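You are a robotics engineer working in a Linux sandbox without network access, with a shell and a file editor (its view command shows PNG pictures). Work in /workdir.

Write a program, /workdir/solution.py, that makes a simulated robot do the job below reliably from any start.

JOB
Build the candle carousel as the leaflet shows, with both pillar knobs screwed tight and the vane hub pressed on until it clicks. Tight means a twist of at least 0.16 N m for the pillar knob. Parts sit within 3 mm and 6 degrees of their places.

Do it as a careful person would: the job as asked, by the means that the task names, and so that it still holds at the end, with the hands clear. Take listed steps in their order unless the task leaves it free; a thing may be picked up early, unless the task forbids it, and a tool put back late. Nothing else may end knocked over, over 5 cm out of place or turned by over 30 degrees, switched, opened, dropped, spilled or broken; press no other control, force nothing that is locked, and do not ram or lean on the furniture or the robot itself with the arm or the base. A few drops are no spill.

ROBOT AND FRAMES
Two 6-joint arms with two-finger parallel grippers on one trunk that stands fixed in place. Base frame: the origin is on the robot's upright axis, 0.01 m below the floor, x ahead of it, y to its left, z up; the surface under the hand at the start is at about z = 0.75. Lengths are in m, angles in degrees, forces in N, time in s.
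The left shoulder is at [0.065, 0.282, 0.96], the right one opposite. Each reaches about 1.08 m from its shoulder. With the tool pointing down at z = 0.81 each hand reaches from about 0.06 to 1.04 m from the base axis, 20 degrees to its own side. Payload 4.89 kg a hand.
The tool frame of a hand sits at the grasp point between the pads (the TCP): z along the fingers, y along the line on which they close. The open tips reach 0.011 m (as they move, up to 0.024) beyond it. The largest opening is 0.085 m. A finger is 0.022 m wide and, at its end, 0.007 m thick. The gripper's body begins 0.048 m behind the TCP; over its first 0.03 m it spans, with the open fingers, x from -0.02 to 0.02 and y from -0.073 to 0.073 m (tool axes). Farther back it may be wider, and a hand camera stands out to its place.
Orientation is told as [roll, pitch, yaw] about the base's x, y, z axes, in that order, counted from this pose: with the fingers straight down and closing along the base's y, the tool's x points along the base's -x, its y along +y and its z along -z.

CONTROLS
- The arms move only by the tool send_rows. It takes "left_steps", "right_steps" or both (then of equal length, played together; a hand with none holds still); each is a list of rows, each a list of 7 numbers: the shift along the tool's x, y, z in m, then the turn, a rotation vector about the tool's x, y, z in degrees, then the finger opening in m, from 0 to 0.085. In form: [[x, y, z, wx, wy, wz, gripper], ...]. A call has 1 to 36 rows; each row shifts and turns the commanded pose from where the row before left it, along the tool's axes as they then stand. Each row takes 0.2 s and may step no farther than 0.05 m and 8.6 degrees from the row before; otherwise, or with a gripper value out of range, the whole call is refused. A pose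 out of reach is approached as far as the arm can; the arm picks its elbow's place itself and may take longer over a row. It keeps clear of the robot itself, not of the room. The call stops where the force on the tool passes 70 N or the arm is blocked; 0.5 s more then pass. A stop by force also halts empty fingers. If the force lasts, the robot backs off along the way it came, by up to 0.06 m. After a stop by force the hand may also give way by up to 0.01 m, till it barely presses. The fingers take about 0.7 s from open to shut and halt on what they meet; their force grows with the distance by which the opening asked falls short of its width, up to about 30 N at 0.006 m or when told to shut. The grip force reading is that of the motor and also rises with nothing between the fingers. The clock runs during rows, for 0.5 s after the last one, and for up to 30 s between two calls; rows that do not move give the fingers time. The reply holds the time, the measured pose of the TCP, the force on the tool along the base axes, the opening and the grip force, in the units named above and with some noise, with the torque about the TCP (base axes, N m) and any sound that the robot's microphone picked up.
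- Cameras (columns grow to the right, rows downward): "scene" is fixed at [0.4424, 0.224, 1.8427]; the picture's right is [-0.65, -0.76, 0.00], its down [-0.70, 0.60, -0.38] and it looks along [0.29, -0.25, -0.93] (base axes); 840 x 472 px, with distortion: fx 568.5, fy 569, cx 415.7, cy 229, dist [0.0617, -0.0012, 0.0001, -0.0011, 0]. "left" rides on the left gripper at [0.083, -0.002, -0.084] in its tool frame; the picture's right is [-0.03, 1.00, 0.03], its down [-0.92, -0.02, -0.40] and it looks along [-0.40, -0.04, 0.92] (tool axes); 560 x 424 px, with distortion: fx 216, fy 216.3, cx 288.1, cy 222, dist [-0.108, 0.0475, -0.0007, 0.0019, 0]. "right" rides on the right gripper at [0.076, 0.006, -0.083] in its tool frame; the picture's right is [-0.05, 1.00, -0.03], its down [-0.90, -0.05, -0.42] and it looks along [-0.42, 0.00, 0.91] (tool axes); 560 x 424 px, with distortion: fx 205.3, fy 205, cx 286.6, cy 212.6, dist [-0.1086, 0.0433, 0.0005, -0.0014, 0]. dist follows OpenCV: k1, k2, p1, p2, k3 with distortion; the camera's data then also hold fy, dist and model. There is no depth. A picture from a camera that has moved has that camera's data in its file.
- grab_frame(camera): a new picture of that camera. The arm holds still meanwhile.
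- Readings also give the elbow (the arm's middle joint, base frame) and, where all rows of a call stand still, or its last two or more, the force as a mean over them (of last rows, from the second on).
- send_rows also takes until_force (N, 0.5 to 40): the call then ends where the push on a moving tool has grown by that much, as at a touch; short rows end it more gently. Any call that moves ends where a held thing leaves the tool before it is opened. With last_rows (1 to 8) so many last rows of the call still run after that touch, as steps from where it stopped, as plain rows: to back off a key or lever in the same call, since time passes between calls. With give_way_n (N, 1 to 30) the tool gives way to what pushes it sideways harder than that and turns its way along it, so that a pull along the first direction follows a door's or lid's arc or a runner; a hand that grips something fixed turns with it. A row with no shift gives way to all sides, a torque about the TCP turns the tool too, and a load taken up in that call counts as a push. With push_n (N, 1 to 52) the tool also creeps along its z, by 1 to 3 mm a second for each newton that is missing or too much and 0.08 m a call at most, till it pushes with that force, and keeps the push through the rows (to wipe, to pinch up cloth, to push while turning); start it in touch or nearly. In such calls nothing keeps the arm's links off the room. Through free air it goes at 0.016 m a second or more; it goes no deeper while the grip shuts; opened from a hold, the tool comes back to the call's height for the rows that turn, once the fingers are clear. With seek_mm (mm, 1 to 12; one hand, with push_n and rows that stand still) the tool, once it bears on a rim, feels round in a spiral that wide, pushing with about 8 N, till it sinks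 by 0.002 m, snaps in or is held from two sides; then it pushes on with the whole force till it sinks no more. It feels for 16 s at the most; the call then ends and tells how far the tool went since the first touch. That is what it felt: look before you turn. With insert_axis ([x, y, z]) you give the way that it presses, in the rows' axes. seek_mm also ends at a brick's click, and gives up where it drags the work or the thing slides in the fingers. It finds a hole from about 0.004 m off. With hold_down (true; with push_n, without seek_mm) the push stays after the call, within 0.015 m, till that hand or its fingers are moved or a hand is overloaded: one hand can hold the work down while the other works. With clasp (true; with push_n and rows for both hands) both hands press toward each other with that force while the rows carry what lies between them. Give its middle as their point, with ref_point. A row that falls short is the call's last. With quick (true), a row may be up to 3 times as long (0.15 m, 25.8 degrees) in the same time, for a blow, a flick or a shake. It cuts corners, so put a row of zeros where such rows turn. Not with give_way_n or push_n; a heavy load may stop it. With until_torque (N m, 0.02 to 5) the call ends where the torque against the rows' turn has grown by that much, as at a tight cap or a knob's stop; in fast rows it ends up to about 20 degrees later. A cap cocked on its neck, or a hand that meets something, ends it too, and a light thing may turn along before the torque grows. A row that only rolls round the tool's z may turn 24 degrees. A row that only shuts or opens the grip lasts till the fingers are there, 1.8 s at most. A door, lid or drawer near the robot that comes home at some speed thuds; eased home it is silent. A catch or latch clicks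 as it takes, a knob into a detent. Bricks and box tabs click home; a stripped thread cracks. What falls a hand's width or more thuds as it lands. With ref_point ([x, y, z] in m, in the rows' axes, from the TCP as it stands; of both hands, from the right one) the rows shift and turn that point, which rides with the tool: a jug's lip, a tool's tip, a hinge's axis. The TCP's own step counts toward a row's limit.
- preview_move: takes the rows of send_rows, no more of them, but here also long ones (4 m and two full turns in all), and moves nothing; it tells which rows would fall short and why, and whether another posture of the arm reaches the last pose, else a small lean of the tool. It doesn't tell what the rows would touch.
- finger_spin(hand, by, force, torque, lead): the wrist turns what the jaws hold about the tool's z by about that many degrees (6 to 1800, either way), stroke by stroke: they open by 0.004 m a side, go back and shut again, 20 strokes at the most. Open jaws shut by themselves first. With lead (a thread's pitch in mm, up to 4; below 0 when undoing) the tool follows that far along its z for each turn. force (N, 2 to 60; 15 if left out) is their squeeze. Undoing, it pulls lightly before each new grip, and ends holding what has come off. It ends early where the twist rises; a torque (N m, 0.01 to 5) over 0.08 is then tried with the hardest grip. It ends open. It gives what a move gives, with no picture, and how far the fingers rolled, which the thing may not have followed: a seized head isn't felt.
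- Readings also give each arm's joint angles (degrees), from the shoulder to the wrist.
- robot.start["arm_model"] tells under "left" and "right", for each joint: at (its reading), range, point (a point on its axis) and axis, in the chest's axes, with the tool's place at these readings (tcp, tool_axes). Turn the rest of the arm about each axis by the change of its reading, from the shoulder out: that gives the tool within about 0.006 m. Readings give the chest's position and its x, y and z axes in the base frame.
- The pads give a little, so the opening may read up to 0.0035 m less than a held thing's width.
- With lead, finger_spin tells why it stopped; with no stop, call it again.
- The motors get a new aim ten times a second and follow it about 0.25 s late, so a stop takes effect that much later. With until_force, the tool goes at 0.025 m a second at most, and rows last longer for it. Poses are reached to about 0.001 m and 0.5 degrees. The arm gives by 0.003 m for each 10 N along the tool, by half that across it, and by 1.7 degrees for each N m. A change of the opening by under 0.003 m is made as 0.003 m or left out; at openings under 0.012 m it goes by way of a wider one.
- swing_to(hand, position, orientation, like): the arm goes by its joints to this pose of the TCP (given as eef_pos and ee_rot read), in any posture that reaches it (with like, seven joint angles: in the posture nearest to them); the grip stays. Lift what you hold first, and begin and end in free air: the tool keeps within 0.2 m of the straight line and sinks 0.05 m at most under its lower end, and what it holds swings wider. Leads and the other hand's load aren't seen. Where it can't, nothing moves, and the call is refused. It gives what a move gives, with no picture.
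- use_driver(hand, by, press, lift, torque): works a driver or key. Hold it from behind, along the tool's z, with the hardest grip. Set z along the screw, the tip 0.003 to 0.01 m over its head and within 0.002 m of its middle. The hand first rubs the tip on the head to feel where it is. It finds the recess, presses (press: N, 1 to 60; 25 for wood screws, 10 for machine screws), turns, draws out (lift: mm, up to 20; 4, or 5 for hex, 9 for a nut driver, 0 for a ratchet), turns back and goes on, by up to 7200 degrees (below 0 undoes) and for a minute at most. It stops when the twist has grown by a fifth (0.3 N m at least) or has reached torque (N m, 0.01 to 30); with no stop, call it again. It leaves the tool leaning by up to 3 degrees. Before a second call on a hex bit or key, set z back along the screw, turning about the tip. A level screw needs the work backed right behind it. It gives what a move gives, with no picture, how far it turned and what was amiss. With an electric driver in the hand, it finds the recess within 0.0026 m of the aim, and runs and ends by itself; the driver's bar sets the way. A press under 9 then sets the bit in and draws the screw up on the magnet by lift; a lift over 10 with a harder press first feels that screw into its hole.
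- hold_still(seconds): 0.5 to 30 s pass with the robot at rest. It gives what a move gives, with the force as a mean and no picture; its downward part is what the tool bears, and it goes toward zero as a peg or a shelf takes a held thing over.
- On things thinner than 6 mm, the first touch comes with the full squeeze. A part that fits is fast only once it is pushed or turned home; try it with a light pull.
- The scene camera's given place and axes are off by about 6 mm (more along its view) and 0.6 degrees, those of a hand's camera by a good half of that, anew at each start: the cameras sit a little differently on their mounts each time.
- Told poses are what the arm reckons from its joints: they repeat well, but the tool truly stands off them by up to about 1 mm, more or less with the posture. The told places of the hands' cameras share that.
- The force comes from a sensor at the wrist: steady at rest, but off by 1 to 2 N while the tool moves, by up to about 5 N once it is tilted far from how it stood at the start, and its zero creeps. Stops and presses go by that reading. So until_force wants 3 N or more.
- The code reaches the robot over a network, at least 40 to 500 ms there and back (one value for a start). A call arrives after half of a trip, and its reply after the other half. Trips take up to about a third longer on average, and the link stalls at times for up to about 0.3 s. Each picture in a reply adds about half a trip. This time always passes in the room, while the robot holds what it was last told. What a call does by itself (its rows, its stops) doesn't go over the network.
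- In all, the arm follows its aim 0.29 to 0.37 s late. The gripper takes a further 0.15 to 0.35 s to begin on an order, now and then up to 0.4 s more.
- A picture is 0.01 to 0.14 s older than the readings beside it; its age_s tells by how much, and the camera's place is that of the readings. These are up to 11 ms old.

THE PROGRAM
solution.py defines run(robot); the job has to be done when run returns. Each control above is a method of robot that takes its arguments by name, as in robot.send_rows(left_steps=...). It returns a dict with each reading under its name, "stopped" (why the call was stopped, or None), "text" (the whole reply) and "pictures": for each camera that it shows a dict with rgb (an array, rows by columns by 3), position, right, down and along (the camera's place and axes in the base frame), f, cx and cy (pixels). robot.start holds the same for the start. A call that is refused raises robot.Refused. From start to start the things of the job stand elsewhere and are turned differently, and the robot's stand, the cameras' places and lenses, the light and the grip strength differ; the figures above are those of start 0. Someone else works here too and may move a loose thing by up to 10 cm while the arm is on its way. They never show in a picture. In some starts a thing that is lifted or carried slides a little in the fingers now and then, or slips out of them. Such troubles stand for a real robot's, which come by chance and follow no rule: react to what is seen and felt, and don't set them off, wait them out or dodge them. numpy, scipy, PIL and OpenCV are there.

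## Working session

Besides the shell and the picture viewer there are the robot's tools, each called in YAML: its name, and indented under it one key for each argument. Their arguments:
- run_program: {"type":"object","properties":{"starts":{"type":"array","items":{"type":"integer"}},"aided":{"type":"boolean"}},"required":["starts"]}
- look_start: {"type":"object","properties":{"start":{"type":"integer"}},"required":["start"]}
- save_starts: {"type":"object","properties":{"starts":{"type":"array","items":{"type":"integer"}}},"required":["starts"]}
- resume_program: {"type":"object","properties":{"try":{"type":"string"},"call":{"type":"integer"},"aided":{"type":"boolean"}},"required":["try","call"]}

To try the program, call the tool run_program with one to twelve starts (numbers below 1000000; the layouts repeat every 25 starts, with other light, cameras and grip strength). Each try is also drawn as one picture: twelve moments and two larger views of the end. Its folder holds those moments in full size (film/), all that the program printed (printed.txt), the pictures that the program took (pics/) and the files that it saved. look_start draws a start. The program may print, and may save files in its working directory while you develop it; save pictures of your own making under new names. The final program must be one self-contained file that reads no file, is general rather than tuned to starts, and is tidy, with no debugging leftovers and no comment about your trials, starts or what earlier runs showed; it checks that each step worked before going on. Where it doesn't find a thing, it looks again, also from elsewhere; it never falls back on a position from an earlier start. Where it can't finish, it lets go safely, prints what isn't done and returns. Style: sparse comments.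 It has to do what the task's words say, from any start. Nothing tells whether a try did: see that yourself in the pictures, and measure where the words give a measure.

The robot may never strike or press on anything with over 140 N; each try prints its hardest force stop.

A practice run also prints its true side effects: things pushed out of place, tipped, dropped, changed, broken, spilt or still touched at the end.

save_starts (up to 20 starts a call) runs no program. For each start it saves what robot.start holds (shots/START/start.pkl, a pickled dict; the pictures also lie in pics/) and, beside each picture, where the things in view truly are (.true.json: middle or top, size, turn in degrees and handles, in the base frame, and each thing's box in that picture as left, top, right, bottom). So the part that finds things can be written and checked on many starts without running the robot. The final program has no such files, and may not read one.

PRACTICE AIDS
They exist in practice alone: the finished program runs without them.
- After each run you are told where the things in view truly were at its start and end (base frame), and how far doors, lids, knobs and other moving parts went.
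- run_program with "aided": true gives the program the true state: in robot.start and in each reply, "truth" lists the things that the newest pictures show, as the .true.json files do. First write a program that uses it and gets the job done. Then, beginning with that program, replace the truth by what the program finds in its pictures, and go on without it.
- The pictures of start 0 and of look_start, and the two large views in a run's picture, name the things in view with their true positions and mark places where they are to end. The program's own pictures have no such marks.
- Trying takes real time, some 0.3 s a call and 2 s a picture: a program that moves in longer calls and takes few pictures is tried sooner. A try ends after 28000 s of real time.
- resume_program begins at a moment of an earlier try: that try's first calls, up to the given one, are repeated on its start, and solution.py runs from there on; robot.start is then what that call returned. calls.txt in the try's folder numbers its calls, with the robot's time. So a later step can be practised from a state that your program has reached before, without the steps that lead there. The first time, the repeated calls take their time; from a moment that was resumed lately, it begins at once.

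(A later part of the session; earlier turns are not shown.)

```bash
cd /workdir; cat src/06_arm.py
```

```text
# -------------------------------------------------------------------- arms

DOWN = frame(turn=Y * math.pi)
SHOULDER = np.array([0.06, -0.42, 0.96])
UPPER, FORE, OFFSET, WRIST, HAND = 0.425, 0.392, 0.134, 0.1, 0.242
LIMITS = np.radians([[-80, -60, 14, -50, 20, -168], [80, 100, 150, 250, 142, 168]])
WIDE = 0.085
ARM_BALLS = 32


def tool_pose(place, yaw=0.0, tilt=0.0, roll=0.0):
    """Fingers down, then tilted forward (away from the camera) and turned about the vertical."""
    return frame(place, Z * yaw) @ frame(turn=-Y * tilt) @ frame(turn=X * roll) @ DOWN


def between(a, b, share):
    turn = turn_of(b @ inverse(a)) * share
    return shifted(turned(a, turn, a[:3, 3]), (b[:3, 3] - a[:3, 3]) * share)


def gap(a, b):
    return norm(a[:3, 3] - b[:3, 3]), norm(turn_of(b @ inverse(a)))


def line(a, b, step, turn=7 * DEG):
    distance, angle = gap(a, b)
    count = max(1, math.ceil(distance / step), math.ceil(angle / turn))
    return [between(a, b, (k + 1) / count) for k in range(count)]


class Arm:
    """One arm: its kinematics (the left mirrors the right), its readings and the pose it was last told."""

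    def __init__(self, robot, side):
        self.robot, self.side = robot, side
        self.mirror = np.array([1, 1 if side == "right" else -1, 1])
        self.root = SHOULDER * self.mirror
        self.rest = tool_pose(np.array([0.55, -0.45, 1.05]) * self.mirror)
        self.clicks, self.misses, self.grasp, self.hold = 0, 0, None, None
        self.read(robot.start)
        self.aim, self.grip, self.held = self.pose, min(self.opening, WIDE), None
        self.fix = np.eye(4)
        self.bracket = inverse(self.pose) @ View(self.picture(), self).told
        self.hands = {}

    @property
    def lens(self):
        return self.bracket @ self.fix

    @property
    def gripping(self):
        return self.opening > max(2.5 * MM, self.grip + MM)

    def hand(self, opening):
        key = round(opening / MM)
        if key not in self.hands:
            self.hands[key] = Hand(key * MM, self.bracket)
        return self.hands[key]

    def read(self, reply):
        roll, pitch, yaw = np.radians(reply[self.side + "_ee_rot"])
        self.pose = tool_pose(reply[self.side + "_eef_pos"], yaw, -pitch, roll)
        self.force = np.array(reply[self.side + "_wrist_force"])
        self.opening, self.stopped = reply[self.side + "_opening"], reply["stopped"]
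        self.clicks += bool(re.search("heard:.*(snap|click)", reply["text"]))

    def picture(self):
        return self.robot.grab_frame(camera=self.side)["pictures"][self.side]

    def joints(self, pose, strict=True):
        """The six joint angles for a tool pose, or None where it is out of reach."""
        x, _, z, place = pose[:3].T * self.mirror
        wx, wy, wz = place - SHOULDER - HAND * z
        if strict and math.hypot(wx, wy) < 0.3:
            return None
        pan = math.atan2(wy, wx) - math.asin(OFFSET / math.hypot(wx, wy))
        c, s = math.cos(pan), math.sin(pan)
        out, across = c * z[0] + s * z[1], c * z[1] - s * z[0]
        slope = math.atan2(out, -z[2])
        u, v = c * wx + s * wy - WRIST * math.cos(slope), wz - WRIST * math.sin(slope)
        cosine = min(1, (u * u + v * v - UPPER ** 2 - FORE ** 2) / (2 * UPPER * FORE))
        elbow = math.acos(cosine)
        lift = math.atan2(u, v) - math.atan2(FORE * math.sin(elbow), UPPER + FORE * cosine)
        link = np.array([c * math.cos(slope), s * math.cos(slope), math.sin(slope)])
        roll = math.atan2(link @ (pose[:3, 1] * self.mirror) * self.mirror[1], -link @ x)
        angles = np.array([pan, lift, elbow, lift + elbow + slope, math.acos(np.clip(across, -1, 1)), roll])
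        return angles if not strict or ((angles > LIMITS[0]) & (angles < LIMITS[1])).all() else None

    def forward(self, angles):
        """The tool pose at these joint angles, and the links as balls (x, y, z, radius)."""
        pan, lift, elbow, pitch, bend, roll = angles
        out, side = polar(1, pan), polar(1, pan + math.pi / 2)
        slope = pitch - lift - elbow
        link = math.cos(slope) * out + math.sin(slope) * Z
        under = math.sin(slope) * out - math.cos(slope) * Z
        knee = SHOULDER + UPPER * (math.sin(lift) * out + math.cos(lift) * Z)
        end = knee + FORE * (math.sin(lift + elbow) * out + math.cos(lift + elbow) * Z)
        cross = end + OFFSET * side
        wrist = cross + WRIST * link
        z = math.cos(bend) * side + math.sin(bend) * under
        flank = math.sin(bend) * side - math.cos(bend) * under
        x = math.sin(roll) * flank - math.cos(roll) * link
        y = math.cos(roll) * flank + math.sin(roll) * link
        pose = np.eye(4)
        pose[:3] = (np.array([x, y * self.mirror[1], z, wrist + HAND * z]) * self.mirror).T
        limbs = ((SHOULDER + OFFSET * side, knee + OFFSET * side, 0.065, 6), (knee, knee + 0.15 * side, 0.07, 3),
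                 (knee, end, 0.05, 8), (end - 0.025 * side, cross, 0.05, 5),
                 (cross - 0.03 * link, wrist, 0.05, 4), (wrist - 0.03 * z, wrist + 0.09 * z, 0.048, 5))
        starts, ends, radii, counts = zip(*limbs)
        shares = np.array([[k / (count - 1)] for count in counts for k in range(count)])
        centres = np.repeat(starts, counts, 0) * (1 - shares) + np.repeat(ends, counts, 0) * shares
        return pose, np.column_stack([centres * self.mirror, np.repeat(radii, counts)])

    def body(self, pose):
        """Balls round the links, the camera, the hand and what it holds."""
        parts = [(self.lens[:3, 3], 0.035), (-Z * 0.08, 0.08), (-Z * 0.015, 0.03 + self.opening / 2)]
        if self.held:
            parts.append((apply(self.held.local, self.held.shape.middle), self.held.shape.radius))
        links = self.forward(self.joints(pose, strict=False))[1]
        return np.vstack([links] + [[*apply(pose, centre), radius] for centre, radius in parts])

    def effort(self, pose):
        turns = self.joints(pose, strict=False) - self.joints(self.aim, strict=False)
        return 0.2 * math.sqrt(abs(turns) @ (3, 2, 1, 1, 1, 1))

    def glide(self, start, end, step=0.04, turn=8.3 * DEG):
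        """Poses on the way that is straight in the joints' angles."""
        a, b = self.joints(start, strict=False), self.joints(end, strict=False)
        count = len(line(start, end, step, turn))
        while True:
            poses = [self.forward(a + (b - a) * k / count)[0] for k in range(1, count)] + [end]
            excess = np.max([np.divide(gap(p, q), (step, turn)) for p, q in zip([start] + poses, poses)])
            if excess <= 1:
                return poses
            count = math.ceil(count * excess)

    def follow(self, poses, **options):
        """Sends one row for each pose. Returns whether the arm went through without a stop."""
        for first in range(0, len(poses), 36):
            chunk = [self.aim] + poses[first:first + 36]
            steps = [inverse(a) @ b for a, b in zip(chunk, chunk[1:])]
            rows = [[*step[:3, 3].tolist(), *np.degrees(turn_of(step)).tolist(), float(self.grip)] for step in steps]
            self.read(self.robot.send_rows(**{self.side + "_steps": rows}, **options))
            self.aim = chunk[-1]
            if set(options) - {"until_force"} or self.stopped and "on the row's line" not in self.stopped:
                self.aim = self.pose
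            elif self.stopped:
                way = chunk[-1][:3, 3] - chunk[0][:3, 3]
                share = (self.pose[:3, 3] - chunk[0][:3, 3]) @ way / (way @ way + 1e-9)
                self.aim = between(chunk[0], chunk[-1], np.clip(share, 0, 1))
            if self.held and not self.gripping:
                thing = self.let_go()
                thing.lost = True
                raise Trouble(f"the {thing.kind} slipped out of the fingers")
            if self.stopped:
                return False
        return True

    def move(self, pose, step=0.02, **options):
        return self.follow(line(self.aim, pose, step), **options)

    def shift(self, by, step=0.02, **options):
        return self.move(shifted(self.aim, by), step, **options)

        self.grip = min(opening, WIDE)
        if not self.follow([self.aim] * 2):
            self.follow([self.aim] * 4)

    def settle(self):
        """The pads centre what they hold: it can only slide and turn between them."""
        pad = frame(self.grasp.pad)
        slide = inverse(pad) @ self.held.local @ self.hold @ pad
        self.held.local = pad @ frame(slide[:3, 3] * (1, 0, 1), turn_of(slide) * Y) @ inverse(self.hold @ pad)

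    def pinches(self, thing):
        between_pads = block((-9, 0, 9), [0], range(-30, 0, 4)) * MM + Z * tip_reach(self.opening)
        return thing.shape.contains(apply(inverse(thing.local), between_pads), MM).any()

    def pads(self):
        """Axes between the pads, with z the way in which a held thing would sag."""
        return frame(self.grasp.pad, Y * math.atan2(-self.pose[2, 0], -self.pose[2, 2]))

    def seek(self):
        self.follow([self.aim] * 2, push_n=8, seek_mm=3, insert_axis=(-self.aim[2, :3]).tolist())

    def spin(self, **order):
        self.read(self.robot.finger_spin(hand=self.side, **order))
        self.aim = self.pose

    def let_go(self):
        thing, self.held = self.held, None
        thing.attach(None)
        return thing

    def trim(self, point, place):
        """Brings a point of the tool to a place. Turning about the wrist is finer than shifting."""
        for _ in range(3):
            miss = place - apply(self.pose, point)
            if norm(miss * (1, 1, 0.4)) < 0.38 * MM:
                break
            wrist = apply(self.aim, -Z * HAND)
            lever = apply(self.aim, point) - wrist
            turn, share = np.cross(lever, miss) / (lever @ lever), lever @ miss / (lever @ lever)
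            self.move(shifted(turned(self.aim, turn, wrist), share * lever))
```

```bash
cd /workdir; cat src/07_plan.py
```

```text
# ---------------------------------------------------------------- planning

class Grasp:
    """A tool pose in a thing's axes. The pads meet `depth` behind their tips and reach down to `floor`.

    They may come `askew` to a square bar, which then turns square or is held by its corners. A tilted pad bears
    toward its lower corner, which is the other one if the thing is `lying`.
    """

    def __init__(self, width, depth, tilt, floor=0.0, at=(0, 0, 0), turn=np.eye(4), play=14, askew=0,
                 lying=False, cost=0.0, final=True):
        corner = np.clip(11 - depth, 0, 4) * np.sign(tilt * (abs(tilt) - 90) if lying else tilt)
        below = depth * math.cos(tilt * DEG) + (11 - abs(corner)) * math.sin(abs(tilt) * DEG)
        at = np.array([*at[:2], max(at[2], floor + below) if floor else at[2]])
        self.pad = np.array([corner * MM, 0, tip_reach(width * MM) - depth * MM])
        self.hold = frame(at * MM) @ turn @ tool_pose((0, 0, 0), 0, tilt * DEG) @ frame(-self.pad)
        self.take = turned(self.hold, X * askew * DEG, at * MM)
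        self.width, self.wide = width * MM, (width + play + abs(askew) / 7) * MM
        self.final = final and not lying and abs(askew) < 25
        self.excess = (2 if self.final and not askew else 6) * MM
        self.cost = cost + (2 if lying else (tilt / 45) ** 2) + 0.15 * max(0, 14 - play) + (askew / 30) ** 2


WAISTS = {"tree": [(24.8, 17.5)], "snowman": [(24.2, 25)], "pillar": [(21, 56), (21, 76)]}


def all_grasps(kind):
    for (width, height), play, way in itertools.product(WAISTS.get(kind, []), (14, 8), (1, -1)):
        for tilt in (90, 75, 62, 55, 48, 40, 33, 105, 120, 135):
            yield Grasp(width, 7, tilt * way, at=Z * height, play=play, lying=True)
    for tilt, play in itertools.product((0, 12, 25, 35, 45, 55, 65, 78), (14, 8)):
        for tilt in {tilt, -tilt}:
            grasp = functools.partial(Grasp, tilt=tilt, play=play)
            if kind == "tealight":
                yield grasp(38, 7, floor=8.3, final=abs(tilt) < 30)
                yield grasp(38, 8, floor=3, final=False)
            elif kind == "turntable":
                yield grasp(14, 10, at=Z * 98)
                yield grasp(14, 14, at=Z * 85)
                yield grasp(14, 9, at=Z * 70, cost=0.5)
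                yield grasp(5.6, 7, at=Z * 135, cost=1.5, play=play + 8)
            elif kind == "tree":
                yield grasp(24.8, 11, floor=3, at=Z * 18, final=abs(tilt) > 20)
                yield grasp(21, 6, at=Z * 31, cost=2, play=play + 4, final=False)
            elif kind == "snowman":
                yield grasp(24.2, 12, at=Z * 24, final=abs(tilt) > 20)
            elif kind == "pillar":
                yield grasp(21, 16, at=Z * 80)
                yield grasp(21, 14, at=Z * 56)
                yield grasp(21, 9, at=Z * 70, cost=0.5)
            elif kind == "crossbar":
                for x in (0, -40, 40, -70, 70):
                    yield grasp(24.4, 7, floor=2.6, at=X * x, cost=abs(x) / 30, final=abs(tilt) < 20 and not x)
                for roll in (-110, -90, -70, 70, 90, 110):
                    yield grasp(14, 3, at=Z * 6, turn=frame(turn=X * roll * DEG), play=play + 6, final=False)
            elif kind == "knob":
                yield grasp(25.4, 9, floor=2.6, final=tilt == 0)
                yield grasp(25.4, 4, at=Z * 11, cost=2, final=False)
            elif kind == "hub":
                yield grasp(14, 9, floor=16.4, final=tilt == 0)
            elif kind == "base" and abs(tilt) < 50 and play > 10:
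                yield from (grasp(18, 8, floor=24.3, turn=turn) for turn in spins(180, 15))
            elif kind == "rack" and abs(tilt) < 50:
                yield from (grasp(48, 8, floor=10, at=Y * y, turn=frame(turn=Z * 90 * DEG), cost=abs(y) / 100)
                            for y in range(-88, 89, 22))
            elif kind == "vane" and abs(tilt) < 60:
                grasp = functools.partial(grasp, play=play / 2 + 4)
                for flip in spins(360, 180):
                    for floor, cost in ((2, 0), (3, 0.2), (4, 1)):
                        yield grasp(11.8, 6, floor=floor, at=X * 14, turn=flip, cost=cost, final=abs(tilt) < 40)
                    angles = itertools.product(range(0, 360, 90), np.arange(-37.5, 38, 7.5))
                    for roll, askew in angles if play < 10 and abs(tilt) < 40 else []:
                        for depth in (3.5, 1)[:1 + (abs(askew) < 20)]:
                            yield grasp(11.8, depth, at=(18, 0, 5.9), turn=frame(turn=X * roll * DEG) @ flip,
                                        askew=askew, cost=4.5 - depth, final=depth > 1 and not roll)
                    for roll in (180, 165) * (not tilt):
                        turn = frame(turn=X * roll * DEG) @ frame(Y * 8 * MM, Z * 90 * DEG) @ flip
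                        yield grasp(7.8, 3, at=-Z * 6.5, turn=turn, cost=1, final=False)


@functools.cache
def grasps(kind, arm):
    """The grasps in which only the pads come near the thing, the best first."""
    found = []
    for grasp in all_grasps(kind):
        stations = [(grasp.hold, grasp.width)] + [(backed(grasp.take, by), grasp.wide) for by in (0, 0.03, 0.06)]
        gaps = [arm.hand(grip).gaps(apply(inverse(pose), SHAPES[kind].cloud))[2:].min() for pose, grip in stations]
        if min(gaps) > (4 if kind == "base" else 1) * MM:
            found.append(grasp)
    return sorted(found, key=lambda grasp: grasp.cost)


@functools.cache
def symmetries(kind):
    return [np.eye(4)] if kind == "vane" else spins(360, 180 if kind in ("crossbar", "base", "rack") else 15)


def backed(pose, by=0.06):
    return pose @ frame(-Z * by)


def cheapest(options):
    return min((option for option in options if option and option[0] < math.inf),
               key=lambda option: option[0], default=None)


Move = collections.namedtuple("Move", "cost arm thing grasp take hold goal")
NEEDED = np.array([0.4, 0.4] + [1, 3, 3, 3] * 2 + [3, 5, 5, 8, 8]) * MM
TRANSIT = 16 * MM


class Space:
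    """The table and the things on it as obstacles."""

    def __init__(self, scene, without=(), shunned=()):
        self.height, self.shunned = scene.height, shunned
        self.points = np.vstack([[[0, 0, -9]]] + [apply(t.pose, t.shape.cloud)
                                                  for t in scene.things if t not in without and not t.lost])
        self.tree = cKDTree(self.points)

    def gaps(self, arm, pose, opening):
        """The room round each box of the hand and, last, round the links."""
        hand = arm.hand(opening)
        near = self.points[self.tree.query_ball_point(apply(pose, (0.015, 0, -0.06)), 0.125, return_sorted=False)]
        lowest = apply(pose, hand.corners)[..., 2].min(1)
        boxes = np.minimum(hand.gaps(apply(inverse(pose), near)), lowest - self.height)
        balls = arm.forward(arm.joints(pose, strict=False))[1][9:]
        links = np.minimum(self.tree.query(balls[:, :3], distance_upper_bound=0.1)[0], balls[:, 2] - self.height)
        return np.append(boxes, (links - balls[:, 3]).min())

    def room(self, arm, pose, grip=None):
        """The room round the arm with what it holds, at this opening or the present one."""
        room = self.gaps(arm, pose, grip or arm.opening).min()
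        if arm.held:
            load = apply(pose @ arm.held.local, arm.held.shape.cloud[::2])
            room = min(room, load[:, 2].min() - self.height, self.tree.query(load, distance_upper_bound=0.03)[0].min())
        return room

    def cost(self, arm, pose, grasp, rise, limit):
        """How awkward it is to open or shut here, with the thing coming or going from `rise` above."""
        angles = []
        for end in (pose, shifted(pose, Z * rise), backed(pose)):
            angles.append(arm.joints(end))
            if angles[-1] is None or abs(angles[-1][5]) > 160 * DEG:
                return math.inf
        angles = np.array(angles) / DEG
        cost = strain = (ramp(angles[:, 2].min(), 32, 14) + ramp(abs(angles[0, 4] - 90), 35, 70)
                         + abs(angles[0, 5]) / 600 + 2 * ramp(pose[1, 3] * arm.mirror[1], 0.2, 0.4)
                         + sum(np.less(gap(pose, other), (0.012, 12 * DEG)).all() for other in self.shunned))
        stations = [(backed(pose, by), grasp.wide) for by in (0, 0.02, 0.04, 0.06)]
        stations += [(shifted(pose, Z * by), grasp.width) for by in np.linspace(0, rise, 2 + int(rise / 0.03))]
        gaps = math.inf
        for station in stations:
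            if cost >= limit or (gaps := np.minimum(gaps, self.gaps(arm, *station) - NEEDED)).min() < 0:
                return math.inf
            cost = strain + 0.6 * (ramp(gaps, 0.01, 0) ** 2).sum()
        return cost

    def easiest(self, arm, kind, grasp, hold, poses, rise, limit=math.inf):
        """(cost, pose) among these poses of a thing and their like, for the tool pose `hold` in its axes."""
        best = None
        for pose, spin in itertools.product(poses, symmetries(kind)):
            if (cost := self.cost(arm, pose @ spin @ hold, grasp, rise, limit)) < limit:
                best, limit = (cost, pose @ spin), cost
        return best

    def move(self, arms, thing, start, lift, goals, rise, final, limit=math.inf):
        """The best way to take a thing at `start` and bring it to one of the goals, or None."""
        best, level = None, start
        if len(symmetries(thing.kind)) > 2 and lean(start) > 20 * DEG:
            level = start @ frame(turn=Z * heading(start[2, :3]))
        options = [(grasp, arm) for arm in arms for grasp in grasps(thing.kind, arm) if grasp.final or not final]
        for grasp, arm in sorted(options, key=lambda option: option[0].cost):
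            left = limit - grasp.cost
            take = left > 0 and self.easiest(arm, thing.kind, grasp, grasp.take, [level], lift, left)
            put = take and (self.easiest(arm, thing.kind, grasp, grasp.hold, goals, rise, left - take[0])
                            if goals else (0, take[1]))
            if put:
                spin, limit = inverse(start) @ take[1], grasp.cost + take[0] + put[0]
                best = Move(limit, arm, thing, grasp, spin @ grasp.take, spin @ grasp.hold, put[1] @ inverse(spin))
        return best

    def grip(self, arms, thing):
        """The best way to take a thing and put it back, or None."""
        return self.move(arms, thing, thing.pose, thing.sunk, None, 0, False)

    def covers(self, thing):
        points = apply(inverse(thing.pose), self.points[self.tree.query_ball_point(thing.middle, 0.1)])
        points = points[~thing.shape.contains(points, 2 * MM)]
        return any(thing.shape.contains(points - thing.pose[2, :3] * by * MM, 2 * MM).any() for by in range(4, 40, 4))

    def ladder(self, arm, pose, balls, grip=None):
        """Poses that lead from this one up into the open, round whatever is in the way."""
        inward = unit((arm.root - pose[:3, 3]) * (1, 1, 0))
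        axes = np.array([Z, inward, np.cross(Z, inward)]) * 0.02
        queue, seen, highest = [(0, (0, 0, 0), [], 0)], {(0, 0, 0)}, [pose]
        while queue and len(seen) < 600 and highest[-1][2, 3] < self.height + 0.36:
            _, cell, rungs, needed = heapq.heappop(queue)
            rung = shifted(pose, cell @ axes)
            if rungs and (arm.joints(rung) is None or not apart(arm, [rung], balls)):
                continue
            room = self.room(arm, rung, grip)
            if rungs and min(room, self.room(arm, between(rungs[-1], rung, 0.5), grip)) < needed:
                continue
            if rung[2, 3] > highest[-1][2, 3]:
                highest = rungs + [rung]
            for step in itertools.product((0, 1), (-1, 0, 1), (-1, 0, 1)):
                up, back, side = after = tuple(np.add(cell, step))
                if after not in seen:
                    seen.add(after)
                    rank = 0.3 * (abs(side) + abs(back)) - 0.28 * back - up
                    heapq.heappush(queue, (rank, after, rungs + [rung], min(room - MM, 9 * MM)))
        return highest

    def route(self, arm, goal, lowest, balls, grip=None):
        """Legs of poses up, across and down to the goal, clear of the things and of the other arm's balls."""
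        def clear(a, b):
            poses = [a] + arm.glide(a, b, 0.025)
            return (all(self.room(arm, pose, grip) > TRANSIT for pose in [b] + poses[::3] + poses[1::3] + poses[2::3])
                    and apart(arm, poses, balls))

        def corners(rungs):
            ways = unit(np.diff([rung[:3, 3] for rung in rungs], axis=0))
            return [rung for k, rung in enumerate(rungs[1:]) if k + 1 == len(ways) or ways[k] @ ways[k + 1] < 0.999]

        def nearer(pose):
            place = arm.root + unit((pose[:3, 3] - arm.root) * (1, 1, 0)) * 0.62
            return shifted(pose, (*place[:2], self.height + 0.33) - pose[:3, 3])

        balls = balls - np.outer(np.maximum(0, 0.023 - distances(arm, arm.aim, balls)), (0, 0, 0, 1))
        ladders = self.ladder(arm, arm.aim, balls), self.ladder(arm, goal, balls, grip)
        for detour, level in itertools.product(range(3), np.arange(lowest, 0.4, 0.03) + self.height):
            up, down = (rungs[:1 + sum(rung[2, 3] < level for rung in rungs)] for rungs in ladders)
            stops = [up[-1], *([], [nearer(up[-1]), nearer(down[-1])], [arm.rest])[detour], down[-1]]
            if all(arm.joints(b) is not None and clear(a, b) for a, b in zip(stops, stops[1:])):
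                return [corners(up)] + [[stop] for stop in stops[1:]] + [corners(down[::-1])]
        return None


def distances(arm, pose, balls):
    own = arm.body(pose)
    return (cdist(own[:, :3], balls[:, :3]) - own[:, 3:] - balls[:, 3]).min(0)


def apart(arm, poses, balls, margin=0.02):
    return all(distances(arm, pose, balls).min() > margin for pose in poses)


def outlooks(arm, point, slopes, distances):
    """(tool pose, line of sight) from which the hand's camera looks past the fingers at a point."""
    for yaw, slope, flipped in itertools.product(np.arange(0, 360, 20) * DEG, np.radians(slopes), (0, 1)):
        pose = tool_pose((0, 0, 0), *((yaw + math.pi, slope - 92 * DEG) if flipped else (yaw, 75 * DEG - slope)))
        for distance in distances:
            sight = polar(math.cos(slope), yaw, -math.sin(slope)) * distance
            outlook = shifted(pose, point - sight - apply(pose, arm.lens[:3, 3]))
            if arm.joints(outlook) is not None:
                yield outlook, sight


class Floor:
    """The table from above: the room round each spot of the part that is known to be table."""

    CELL = 5 * MM

    def __init__(self, outline, obstacles):
        self.low = outline.min(0) - 0.15
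        size = tuple(self.cells(outline.max(0) + 0.15))
        table = cv2.fillConvexPoly(np.zeros(size, np.uint8), cv2.convexHull(self.cells(outline)[:, ::-1].copy()), 1)
        self.spots = np.argwhere(table[::2, ::2]) * 2 * self.CELL + self.low
        cells = self.cells(obstacles[:, :2])
        free = np.ones(size, np.uint8)
        free[tuple(cells[((cells >= 0) & (cells < size)).all(1)].T)] = 0
        self.map = cv2.distanceTransform(free, cv2.DIST_L2, 5) * self.CELL * table

    def cells(self, places):
        return ((places - self.low) / self.CELL).round().astype(np.int32)

    def room(self, footprint):
        """For each spot, the room round these points when they are laid on it."""
        footprint = footprint[thin(footprint[:, :2], 8 * MM), :2]
        return self.map[tuple(self.cells(self.spots[:, None] + footprint).T)].min(0)
```

```bash
cd /workdir; cat src/08_work.py
```

```text
# ---------------------------------------------------------------- handling

SURVEY = [(0.70, -0.50, 0, 0), (0.88, -0.52, 0, 20), (0.84, -0.42, 90, 25), (0.88, -0.25, 10, 20),
          (0.82, -0.28, -90, 10), (0.85, -0.05, 30, 20), (0.70, -0.08, 0, -5), (0.68, -0.25, 165, 0)]
LEAFLET = ["tealight", "turntable", "tree", "snowman", "pillar", "crossbar", "knob", "hub", "vane"]
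HOVER = 18 * MM
RACK_LEEWAY = 40 * MM
# A tealight's foil cup gives way under the full squeeze.
NARROWEST = {"tealight": 34 * MM}


class Worker:
    """Moves the arms about the table and keeps track of the things on it."""

    def __init__(self, robot):
        self.robot, self.scene = robot, Scene()
        self.arms = [Arm(robot, side) for side in ("right", "left")]
        self.main, self.table = self.arms[0], None
        self.start_afresh()

    def start_afresh(self):
        self.shunned, self.tried_sights, self.reserved = [], [], np.zeros((0, 3))
        for thing in self.scene.things:
            thing.alarms = 0

    def other(self, arm):
        return self.arms[arm is self.arms[0]]

    def the(self, kind):
        return self.scene.all(kind)[0]

    def space(self, *without):
        return Space(self.scene, without, self.shunned)

    def holder(self):
        return next((arm for arm in self.arms if arm.held), None)

    def go(self, arm, stops):
        poses = [pose for a, b in zip([arm.aim] + stops, stops) for pose in arm.glide(a, b)]
        if poses and (not arm.follow(poses) or gap(arm.pose, stops[-1])[0] > 8 * MM):
            arm.follow([arm.aim] * 3)
            if gap(arm.pose, stops[-1])[0] > 8 * MM:
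                arm.aim = arm.pose
                raise Trouble(f"the {arm.side} arm did not arrive")
        arm.aim = between(arm.aim, arm.pose, 0.5 * bool(poses))

    def drive(self, arm, legs, grip=None):
        """Follows a route. The fingers take their new opening up in the open."""
        for leg in legs:
            self.go(arm, leg)
            if grip and grip != arm.grip:
                arm.set_grip(grip)

    def travel(self, arm, goal, then=(), grip=None):
        """Brings the tool to the goal. The other arm makes way, also for the poses that will follow."""
        other, space = self.other(arm), self.space(arm.held)
        lowest = 0.21 * any(t.lost for t in self.scene.things)
        balls = other.body(other.aim)
        legs = apart(arm, [goal, *then], balls) and space.route(arm, goal, lowest, balls, grip)
        if not legs and gap(other.aim, other.rest)[0] > 0.01:
            self.drive(other, self.space(other.held).route(other, other.rest, lowest, arm.body(arm.aim)) or [])
            balls = other.body(other.aim)
            legs = apart(arm, [goal, *then], balls) and space.route(arm, goal, lowest, balls, grip)
        if not legs:
            raise Trouble(f"no free way for the {arm.side} arm")
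        self.drive(arm, legs, grip)

    def look(self, arm):
        other = self.other(arm)
        hands = [(a.hand(a.opening).shape, a.pose) for a in self.arms]
        return View(arm.picture(), arm, hands, other.body(other.pose)[:ARM_BALLS])

    def audit(self, view):
        """Marks the loose things that should show in this view and don't."""
        for thing in self.scene.things:
            distance, above = norm(view.eye - thing.middle), view.eye[2] - thing.middle[2]
            if not (thing.parent or thing.alarms or thing.kind == "leaflet") and distance < min(0.4, above / 0.4):
                others, before = [t for t in self.scene.things if t is not thing], thing.pose
                points = apply(before, thing.shape.skin[thing.shape.lit(before)[:24]])
                if view.unblocked(points, others).mean() > 0.8 and rating(thing, [view], others) < 0.2:
                    thing.lost |= not self.confirm(thing, [view])
                    if gap(before, thing.pose)[0] < 5 * MM:
                        thing.pose = before

    def confirm(self, thing, views):
        """Fits a resting thing anew. Returns whether it is there."""
        before, things = thing.pose, self.scene.things
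        turn = 5 * (len(symmetries(thing.kind)) < 3 or thing.kind == "hub" or lean(before) > 20 * DEG)
        if refine(thing, views, freedom(3, 0, 0, turn), things) > 0.6:
            return True
        if rating(thing, views, things) > 0.55 * SURE.get(thing.kind, 0.48):
            return True
        thing.pose = before
        return False

    def photograph(self, turn=0.0):
        views = []
        for arm in self.arms:
            goals = [tool_pose(np.array([x, y, 1.0]) * arm.mirror, (yaw - turn) * DEG * arm.mirror[1], tilt * DEG)
                     for x, y, yaw, tilt in SURVEY]
            for goal in goals + [arm.rest]:
                grip = None if arm.held else WIDE
                if self.table is None:
                    self.drive(arm, [[goal]], grip)
                elif arm.joints(goal) is not None and self.space(arm.held).room(arm, goal, grip) > TRANSIT:
                    with contextlib.suppress(Trouble):
                        self.travel(arm, goal, grip=grip)
                if goal is not arm.rest:
                    views.append(self.look(arm))
        return views

    def survey(self):
        scene, views = self.scene, []
        for arm in self.arms:
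            self.go(arm, [arm.rest])
        for turn in (0, 35, 70):
            views += self.photograph(turn)
            scene.survey(views)
            missing = [kind for kind in ["base", *LEAFLET] if len(scene.all(kind)) < KIT[kind]]
            if not missing:
                break
        else:
            raise Unfinished("not found: " + ", ".join(missing))
        self.table = np.vstack([apply(t.pose, t.shape.cloud) if t.kind in TOPS else t.middle
                                for t in scene.things if t.kind != "leaflet"])[:, :2]
        self.main = min(self.arms, key=lambda arm: norm(self.the("turntable").place - arm.root))
        rise = self.feel_table() - scene.height
        if abs(rise) < 6 * MM:
            scene.height += rise
            for thing in scene.things:
                thing.pose = shifted(thing.pose, Z * rise)
        scene.calibrate(views, (3, 2, 2), 1e-6)
        for thing in scene.things:
            tilt = 4 * (lean(thing.pose) > DEG or thing.kind == "vane")
            refine(thing, best_views(thing, views, 5), freedom(2, tilt / 2, tilt, 2), scene.things, reaches=(3, 2, 2))

    def feel_table(self):
        arm, space = self.other(self.main), self.space()
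        floor = Floor(self.table, space.points)
        distance = norm(floor.spots - arm.root[:2], axis=1)
        spot = floor.spots[(np.minimum(floor.room(np.zeros((1, 3))), 0.06) - abs(distance - 0.78) / 5).argmax()]
        place = np.array([*spot, self.scene.height + tip_reach(0.02) + 0.03])
        self.travel(arm, tool_pose(place, heading(place - arm.root)), grip=0.02)
        arm.shift(-Z * 0.02, until_force=5)
        arm.shift(-Z * 0.02, MM, until_force=3)
        height = arm.pose[2, 3] - tip_reach(arm.grip)
        arm.shift(Z * 0.03)
        return height

    def peer(self, point, views, count):
        """These views and more of a point, each from a new side."""
        if not count:
            return views
        sights = [unit(point - view.eye) for view in views]
        options = []
        for arm in self.arms:
            for pose, sight in outlooks(arm, point, (45, 60, 75), (0.3, 0.36, 0.42)):
                if not arm.held and pose[2, 3] > self.scene.height + 0.2:
                    novelty = min([0.8] + [norm(unit(sight) - s) for s in sights])
                    options.append((6 * norm(sight) - 3 * novelty + arm.effort(pose), arm, pose))
        space = self.space()
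        for _, arm, pose in sorted(options, key=lambda option: option[0]):
            if space.room(arm, pose, WIDE) > TRANSIT:
                with contextlib.suppress(Trouble):
                    self.travel(arm, pose, grip=WIDE)
                    break
        else:
            raise Trouble("there is no free place to look from")
        return self.peer(point, views + [self.look(arm)], count - 1)

    def find_lost(self, seats):
        """Looks for what is not where it was thought to be. A part may also have fallen into one of its seats."""
        scene = self.scene
        for thing in [t for t in scene.things if t.lost]:
            print(f"Looking for the {thing.kind}.")
            point = np.array([*thing.middle[:2], scene.height])
            views, region = [], (point - 0.22, point + 0.22)
            for count in (3, 2, 0):
                views = self.peer(point, views, count)
                if not count:
                    views, region = views + self.photograph(), TABLE
                known = Scene(scene.height, [t for t in scene.things if not t.lost and not t.rides(thing)])
                found = known.search(thing.kind, 1, views, region, [thing.pose, *seats(thing.kind)], 0.72)
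                if found and (found[0].rating > SURE.get(thing.kind, 0.48) * (0.7 + count / 10)):
                    thing.alarms += norm(found[0].middle - thing.middle) < 4 * MM
                    flipped = thing.kind == "base" and found[0].pose[:3, 0] @ thing.pose[:3, 0] < 0
                    thing.pose, thing.lost = found[0].pose @ frame(turn=Z * math.pi * flipped), False
                    break
            else:
                raise Unfinished(f"a {thing.kind} is nowhere to be seen")

    def pick(self, move):
        arm, thing, grasp = move.arm, move.thing, move.grasp
        if thing.kind in TOPS:
            self.travel(self.other(arm), self.other(arm).rest)
        self.shunned.append(thing.pose @ move.take)
        self.travel(arm, backed(thing.pose @ move.take), [thing.pose @ move.take], grasp.wide)
        empty = arm.force[2]
        for far, near in ((0.06, 0.02), (0.02, 0)):
            view = self.look(arm)
            thing.lost = not self.confirm(thing, [view]) and not thing.alarms
            self.audit(view)
            if any(t.lost for t in self.scene.things):
                self.shunned.pop()
                arm.move(backed(arm.aim, 0.06 - far))
                raise Trouble("something has been moved")
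            goal = thing.pose @ move.take
            arm.move(backed(goal, far))
            if not arm.move(backed(goal, near), until_force=6) and gap(arm.pose, goal)[0] > 2.5 * MM:
                arm.move(backed(goal))
                thing.lost = True
                raise Trouble(f"the fingers met something beside the {thing.kind}")
        if not arm.stopped:
            arm.trim(grasp.pad, apply(goal, grasp.pad))
        arm.set_grip(NARROWEST.get(thing.kind, 0))
        if not (arm.gripping and -6 * MM < arm.opening - grasp.width < grasp.excess):
            arm.set_grip(grasp.wide)
            arm.move(backed(goal))
            thing.lost, thing.fumbles = True, thing.fumbles + 1
            raise Trouble(f"the {thing.kind} was not gripped properly")
        thing.attach(arm)
        cocked = arm.opening - grasp.width > 2 * MM
        arm.held, arm.grasp, arm.hold, arm.misses = thing, grasp, move.take if cocked else move.hold, 2 * cocked
        thing.alarms, thing.fumbles, thing.rejected = 0, 0, False
        arm.settle()
        self.lift(arm, empty)
        self.shunned.pop()

    def lift(self, arm, empty):
        """Draws the thing in hand out of its place, but nothing else with it."""
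        thing, start = arm.held, arm.aim
        if thing.kind in TOPS:
            return arm.shift(Z * thing.sunk, 0.008)
        for _ in range(3):
            free = arm.move(shifted(start, Z * thing.sunk), 0.008, until_force=4)
            if empty - arm.force[2] > 3:
                break
            if free:
                return True
        arm.move(start, 2 * MM)
        self.release(arm)
        thing.lost = True
        raise Trouble(f"the {thing.kind} is stuck")

    def release(self, arm):
        arm.let_go()
        arm.set_grip(arm.opening + min(8 * MM, arm.grasp.wide - arm.grasp.width))
        for back in (0.06, 0.04, 0.02):
            if arm.joints(backed(arm.aim, back)) is not None:
                arm.move(backed(arm.aim, back), 0.012)
                break

    def set_down(self, arm, goal):
        thing = arm.held
        pose = goal @ inverse(thing.local)
        if thing.kind in TOPS:
            end = shifted(pose, Z * thing.sunk)
            turns = arm.glide(arm.aim, end, 0.008, 3 * DEG)
            places = np.linspace(arm.aim[:3, 3], end[:3, 3], len(turns) + 1)[1:]
            if not arm.follow([shifted(turn, place - turn[:3, 3]) for turn, place in zip(turns, places)]):
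                raise Trouble(f"the {thing.kind} met something")
        else:
            self.travel(arm, shifted(pose, Z * HOVER), [pose])
        arm.move(shifted(pose, -Z * 1.5 * MM), 2 * MM, until_force=3.5 + 3 * (thing.kind == "base"))
        self.release(arm)
        thing.pose, thing.sunk = goal, min(thing.sunk, HOVER)
        thing.lost = not self.confirm(thing, [self.look(arm)]) or thing.kind == "crossbar" and lean(goal) > DEG

    def spots(self, thing, space):
        """(rank, pose) in which the thing could wait on the table, in easy reach of both arms."""
        floor = Floor(self.table, np.vstack([space.points, self.reserved]))
        rests = LYING.get(thing.kind, [np.eye(4)])
        if thing.kind == "crossbar" and lean(thing.pose) > 30 * DEG:
            rests = [resting("crossbar", math.copysign(40, thing.pose[2, 1]))]
        reach = np.array([norm(floor.spots - arm.root[:2], axis=1) for arm in self.arms])
        wanted = [self.main, self.holder() or min(self.arms, key=lambda arm: norm(thing.place - arm.root))]
        costs = sum(ramp(reach[self.arms.index(arm)], 0.74, 1.14) * 8 for arm in wanted)
        costs += norm(floor.spots - thing.place[:2], axis=1)
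        for rank, rest in enumerate(rests):
            long, used = thing.kind == "crossbar" or lean(rest) > DEG, np.zeros(len(costs))
            for spin in spins(360, 30) if long else [np.eye(4)] * 4:
                pose = spin @ shifted(rest, apply(rest, thing.shape.middle) * (-1, -1, 0))
                room = floor.room(apply(pose, thing.shape.cloud))
                best = (costs + used + 2 * ramp(room, 0.06, 0.01) + 9 * (room < 0.012)).argmin()
                if room[best] >= 0.012:
                    yield rank, shifted(pose, (*floor.spots[best], self.scene.height))
                used += (0.15 if long else 2) * (norm(floor.spots - floor.spots[best], axis=1) < 0.05)

    def blockers(self, thing):
        """The fewest loose things that must give way before this one can be gripped, and that grip."""
        loose = [t for t in self.scene.things if t.kind in (*LEAFLET, "rack") and not t.parent and t is not thing]
        move = self.space(thing, *loose).grip(self.arms, thing)
        if not move:
            raise Unfinished(f"there is no way to grip the {thing.kind}")
        for other in sorted(loose, key=lambda t: -t.shape.radius):
            rest = [t for t in loose if t is not other]
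            space = self.space(thing, *rest)
            if space.cost(move.arm, thing.pose @ move.take, move.grasp, thing.sunk, math.inf) < math.inf:
                loose = rest
            elif instead := space.grip(self.arms, thing):
                loose, move = rest, instead
        return loose, move

    def shift_rack(self, rack, thing, ignored):
        """Moves a rack aside, by as little as lets the fingers at a thing beside it."""
        space, before, options = self.space(rack), rack.pose, []
        riders = [t for t in self.scene.things if t.kind in LEAFLET and t.place[2] > rack.place[2] + 18 * MM
                  and rack.shape.contains(apply(inverse(before), [t.place - Z * 12 * MM]))[0]]
        around = apply(inverse(before), self.space(rack, *riders).points)
        crowding = rack.shape.contains(around, 3 * MM).sum()
        for radius, angle in itertools.product((20 * MM, 32 * MM), np.arange(0, 360, 30) * DEG):
            way = polar(radius, angle)
            bumps = max(rack.shape.contains(around - way * share, 3 * MM).sum() for share in (0.5, 1))
            rack.pose = before @ frame(way)
            if norm(rack.strayed + way) < RACK_LEEWAY and bumps <= crowding:
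                move = self.space(thing, *ignored).grip(self.arms, thing)
                options.append(move and (move.cost + 30 * radius + bumps / 10, way))
        rack.pose = before
        best, move = cheapest(options), space.grip(self.arms, rack)
        if not (best and move):
            return False
        self.pick(move)
        rack.strayed = rack.strayed + best[1]
        for rider in riders:
            rider.pose = shifted(rider.pose, before[:3, :3] @ best[1])
        self.set_down(move.arm, before @ frame(best[1]))
        thing.lost = True
        return True
```

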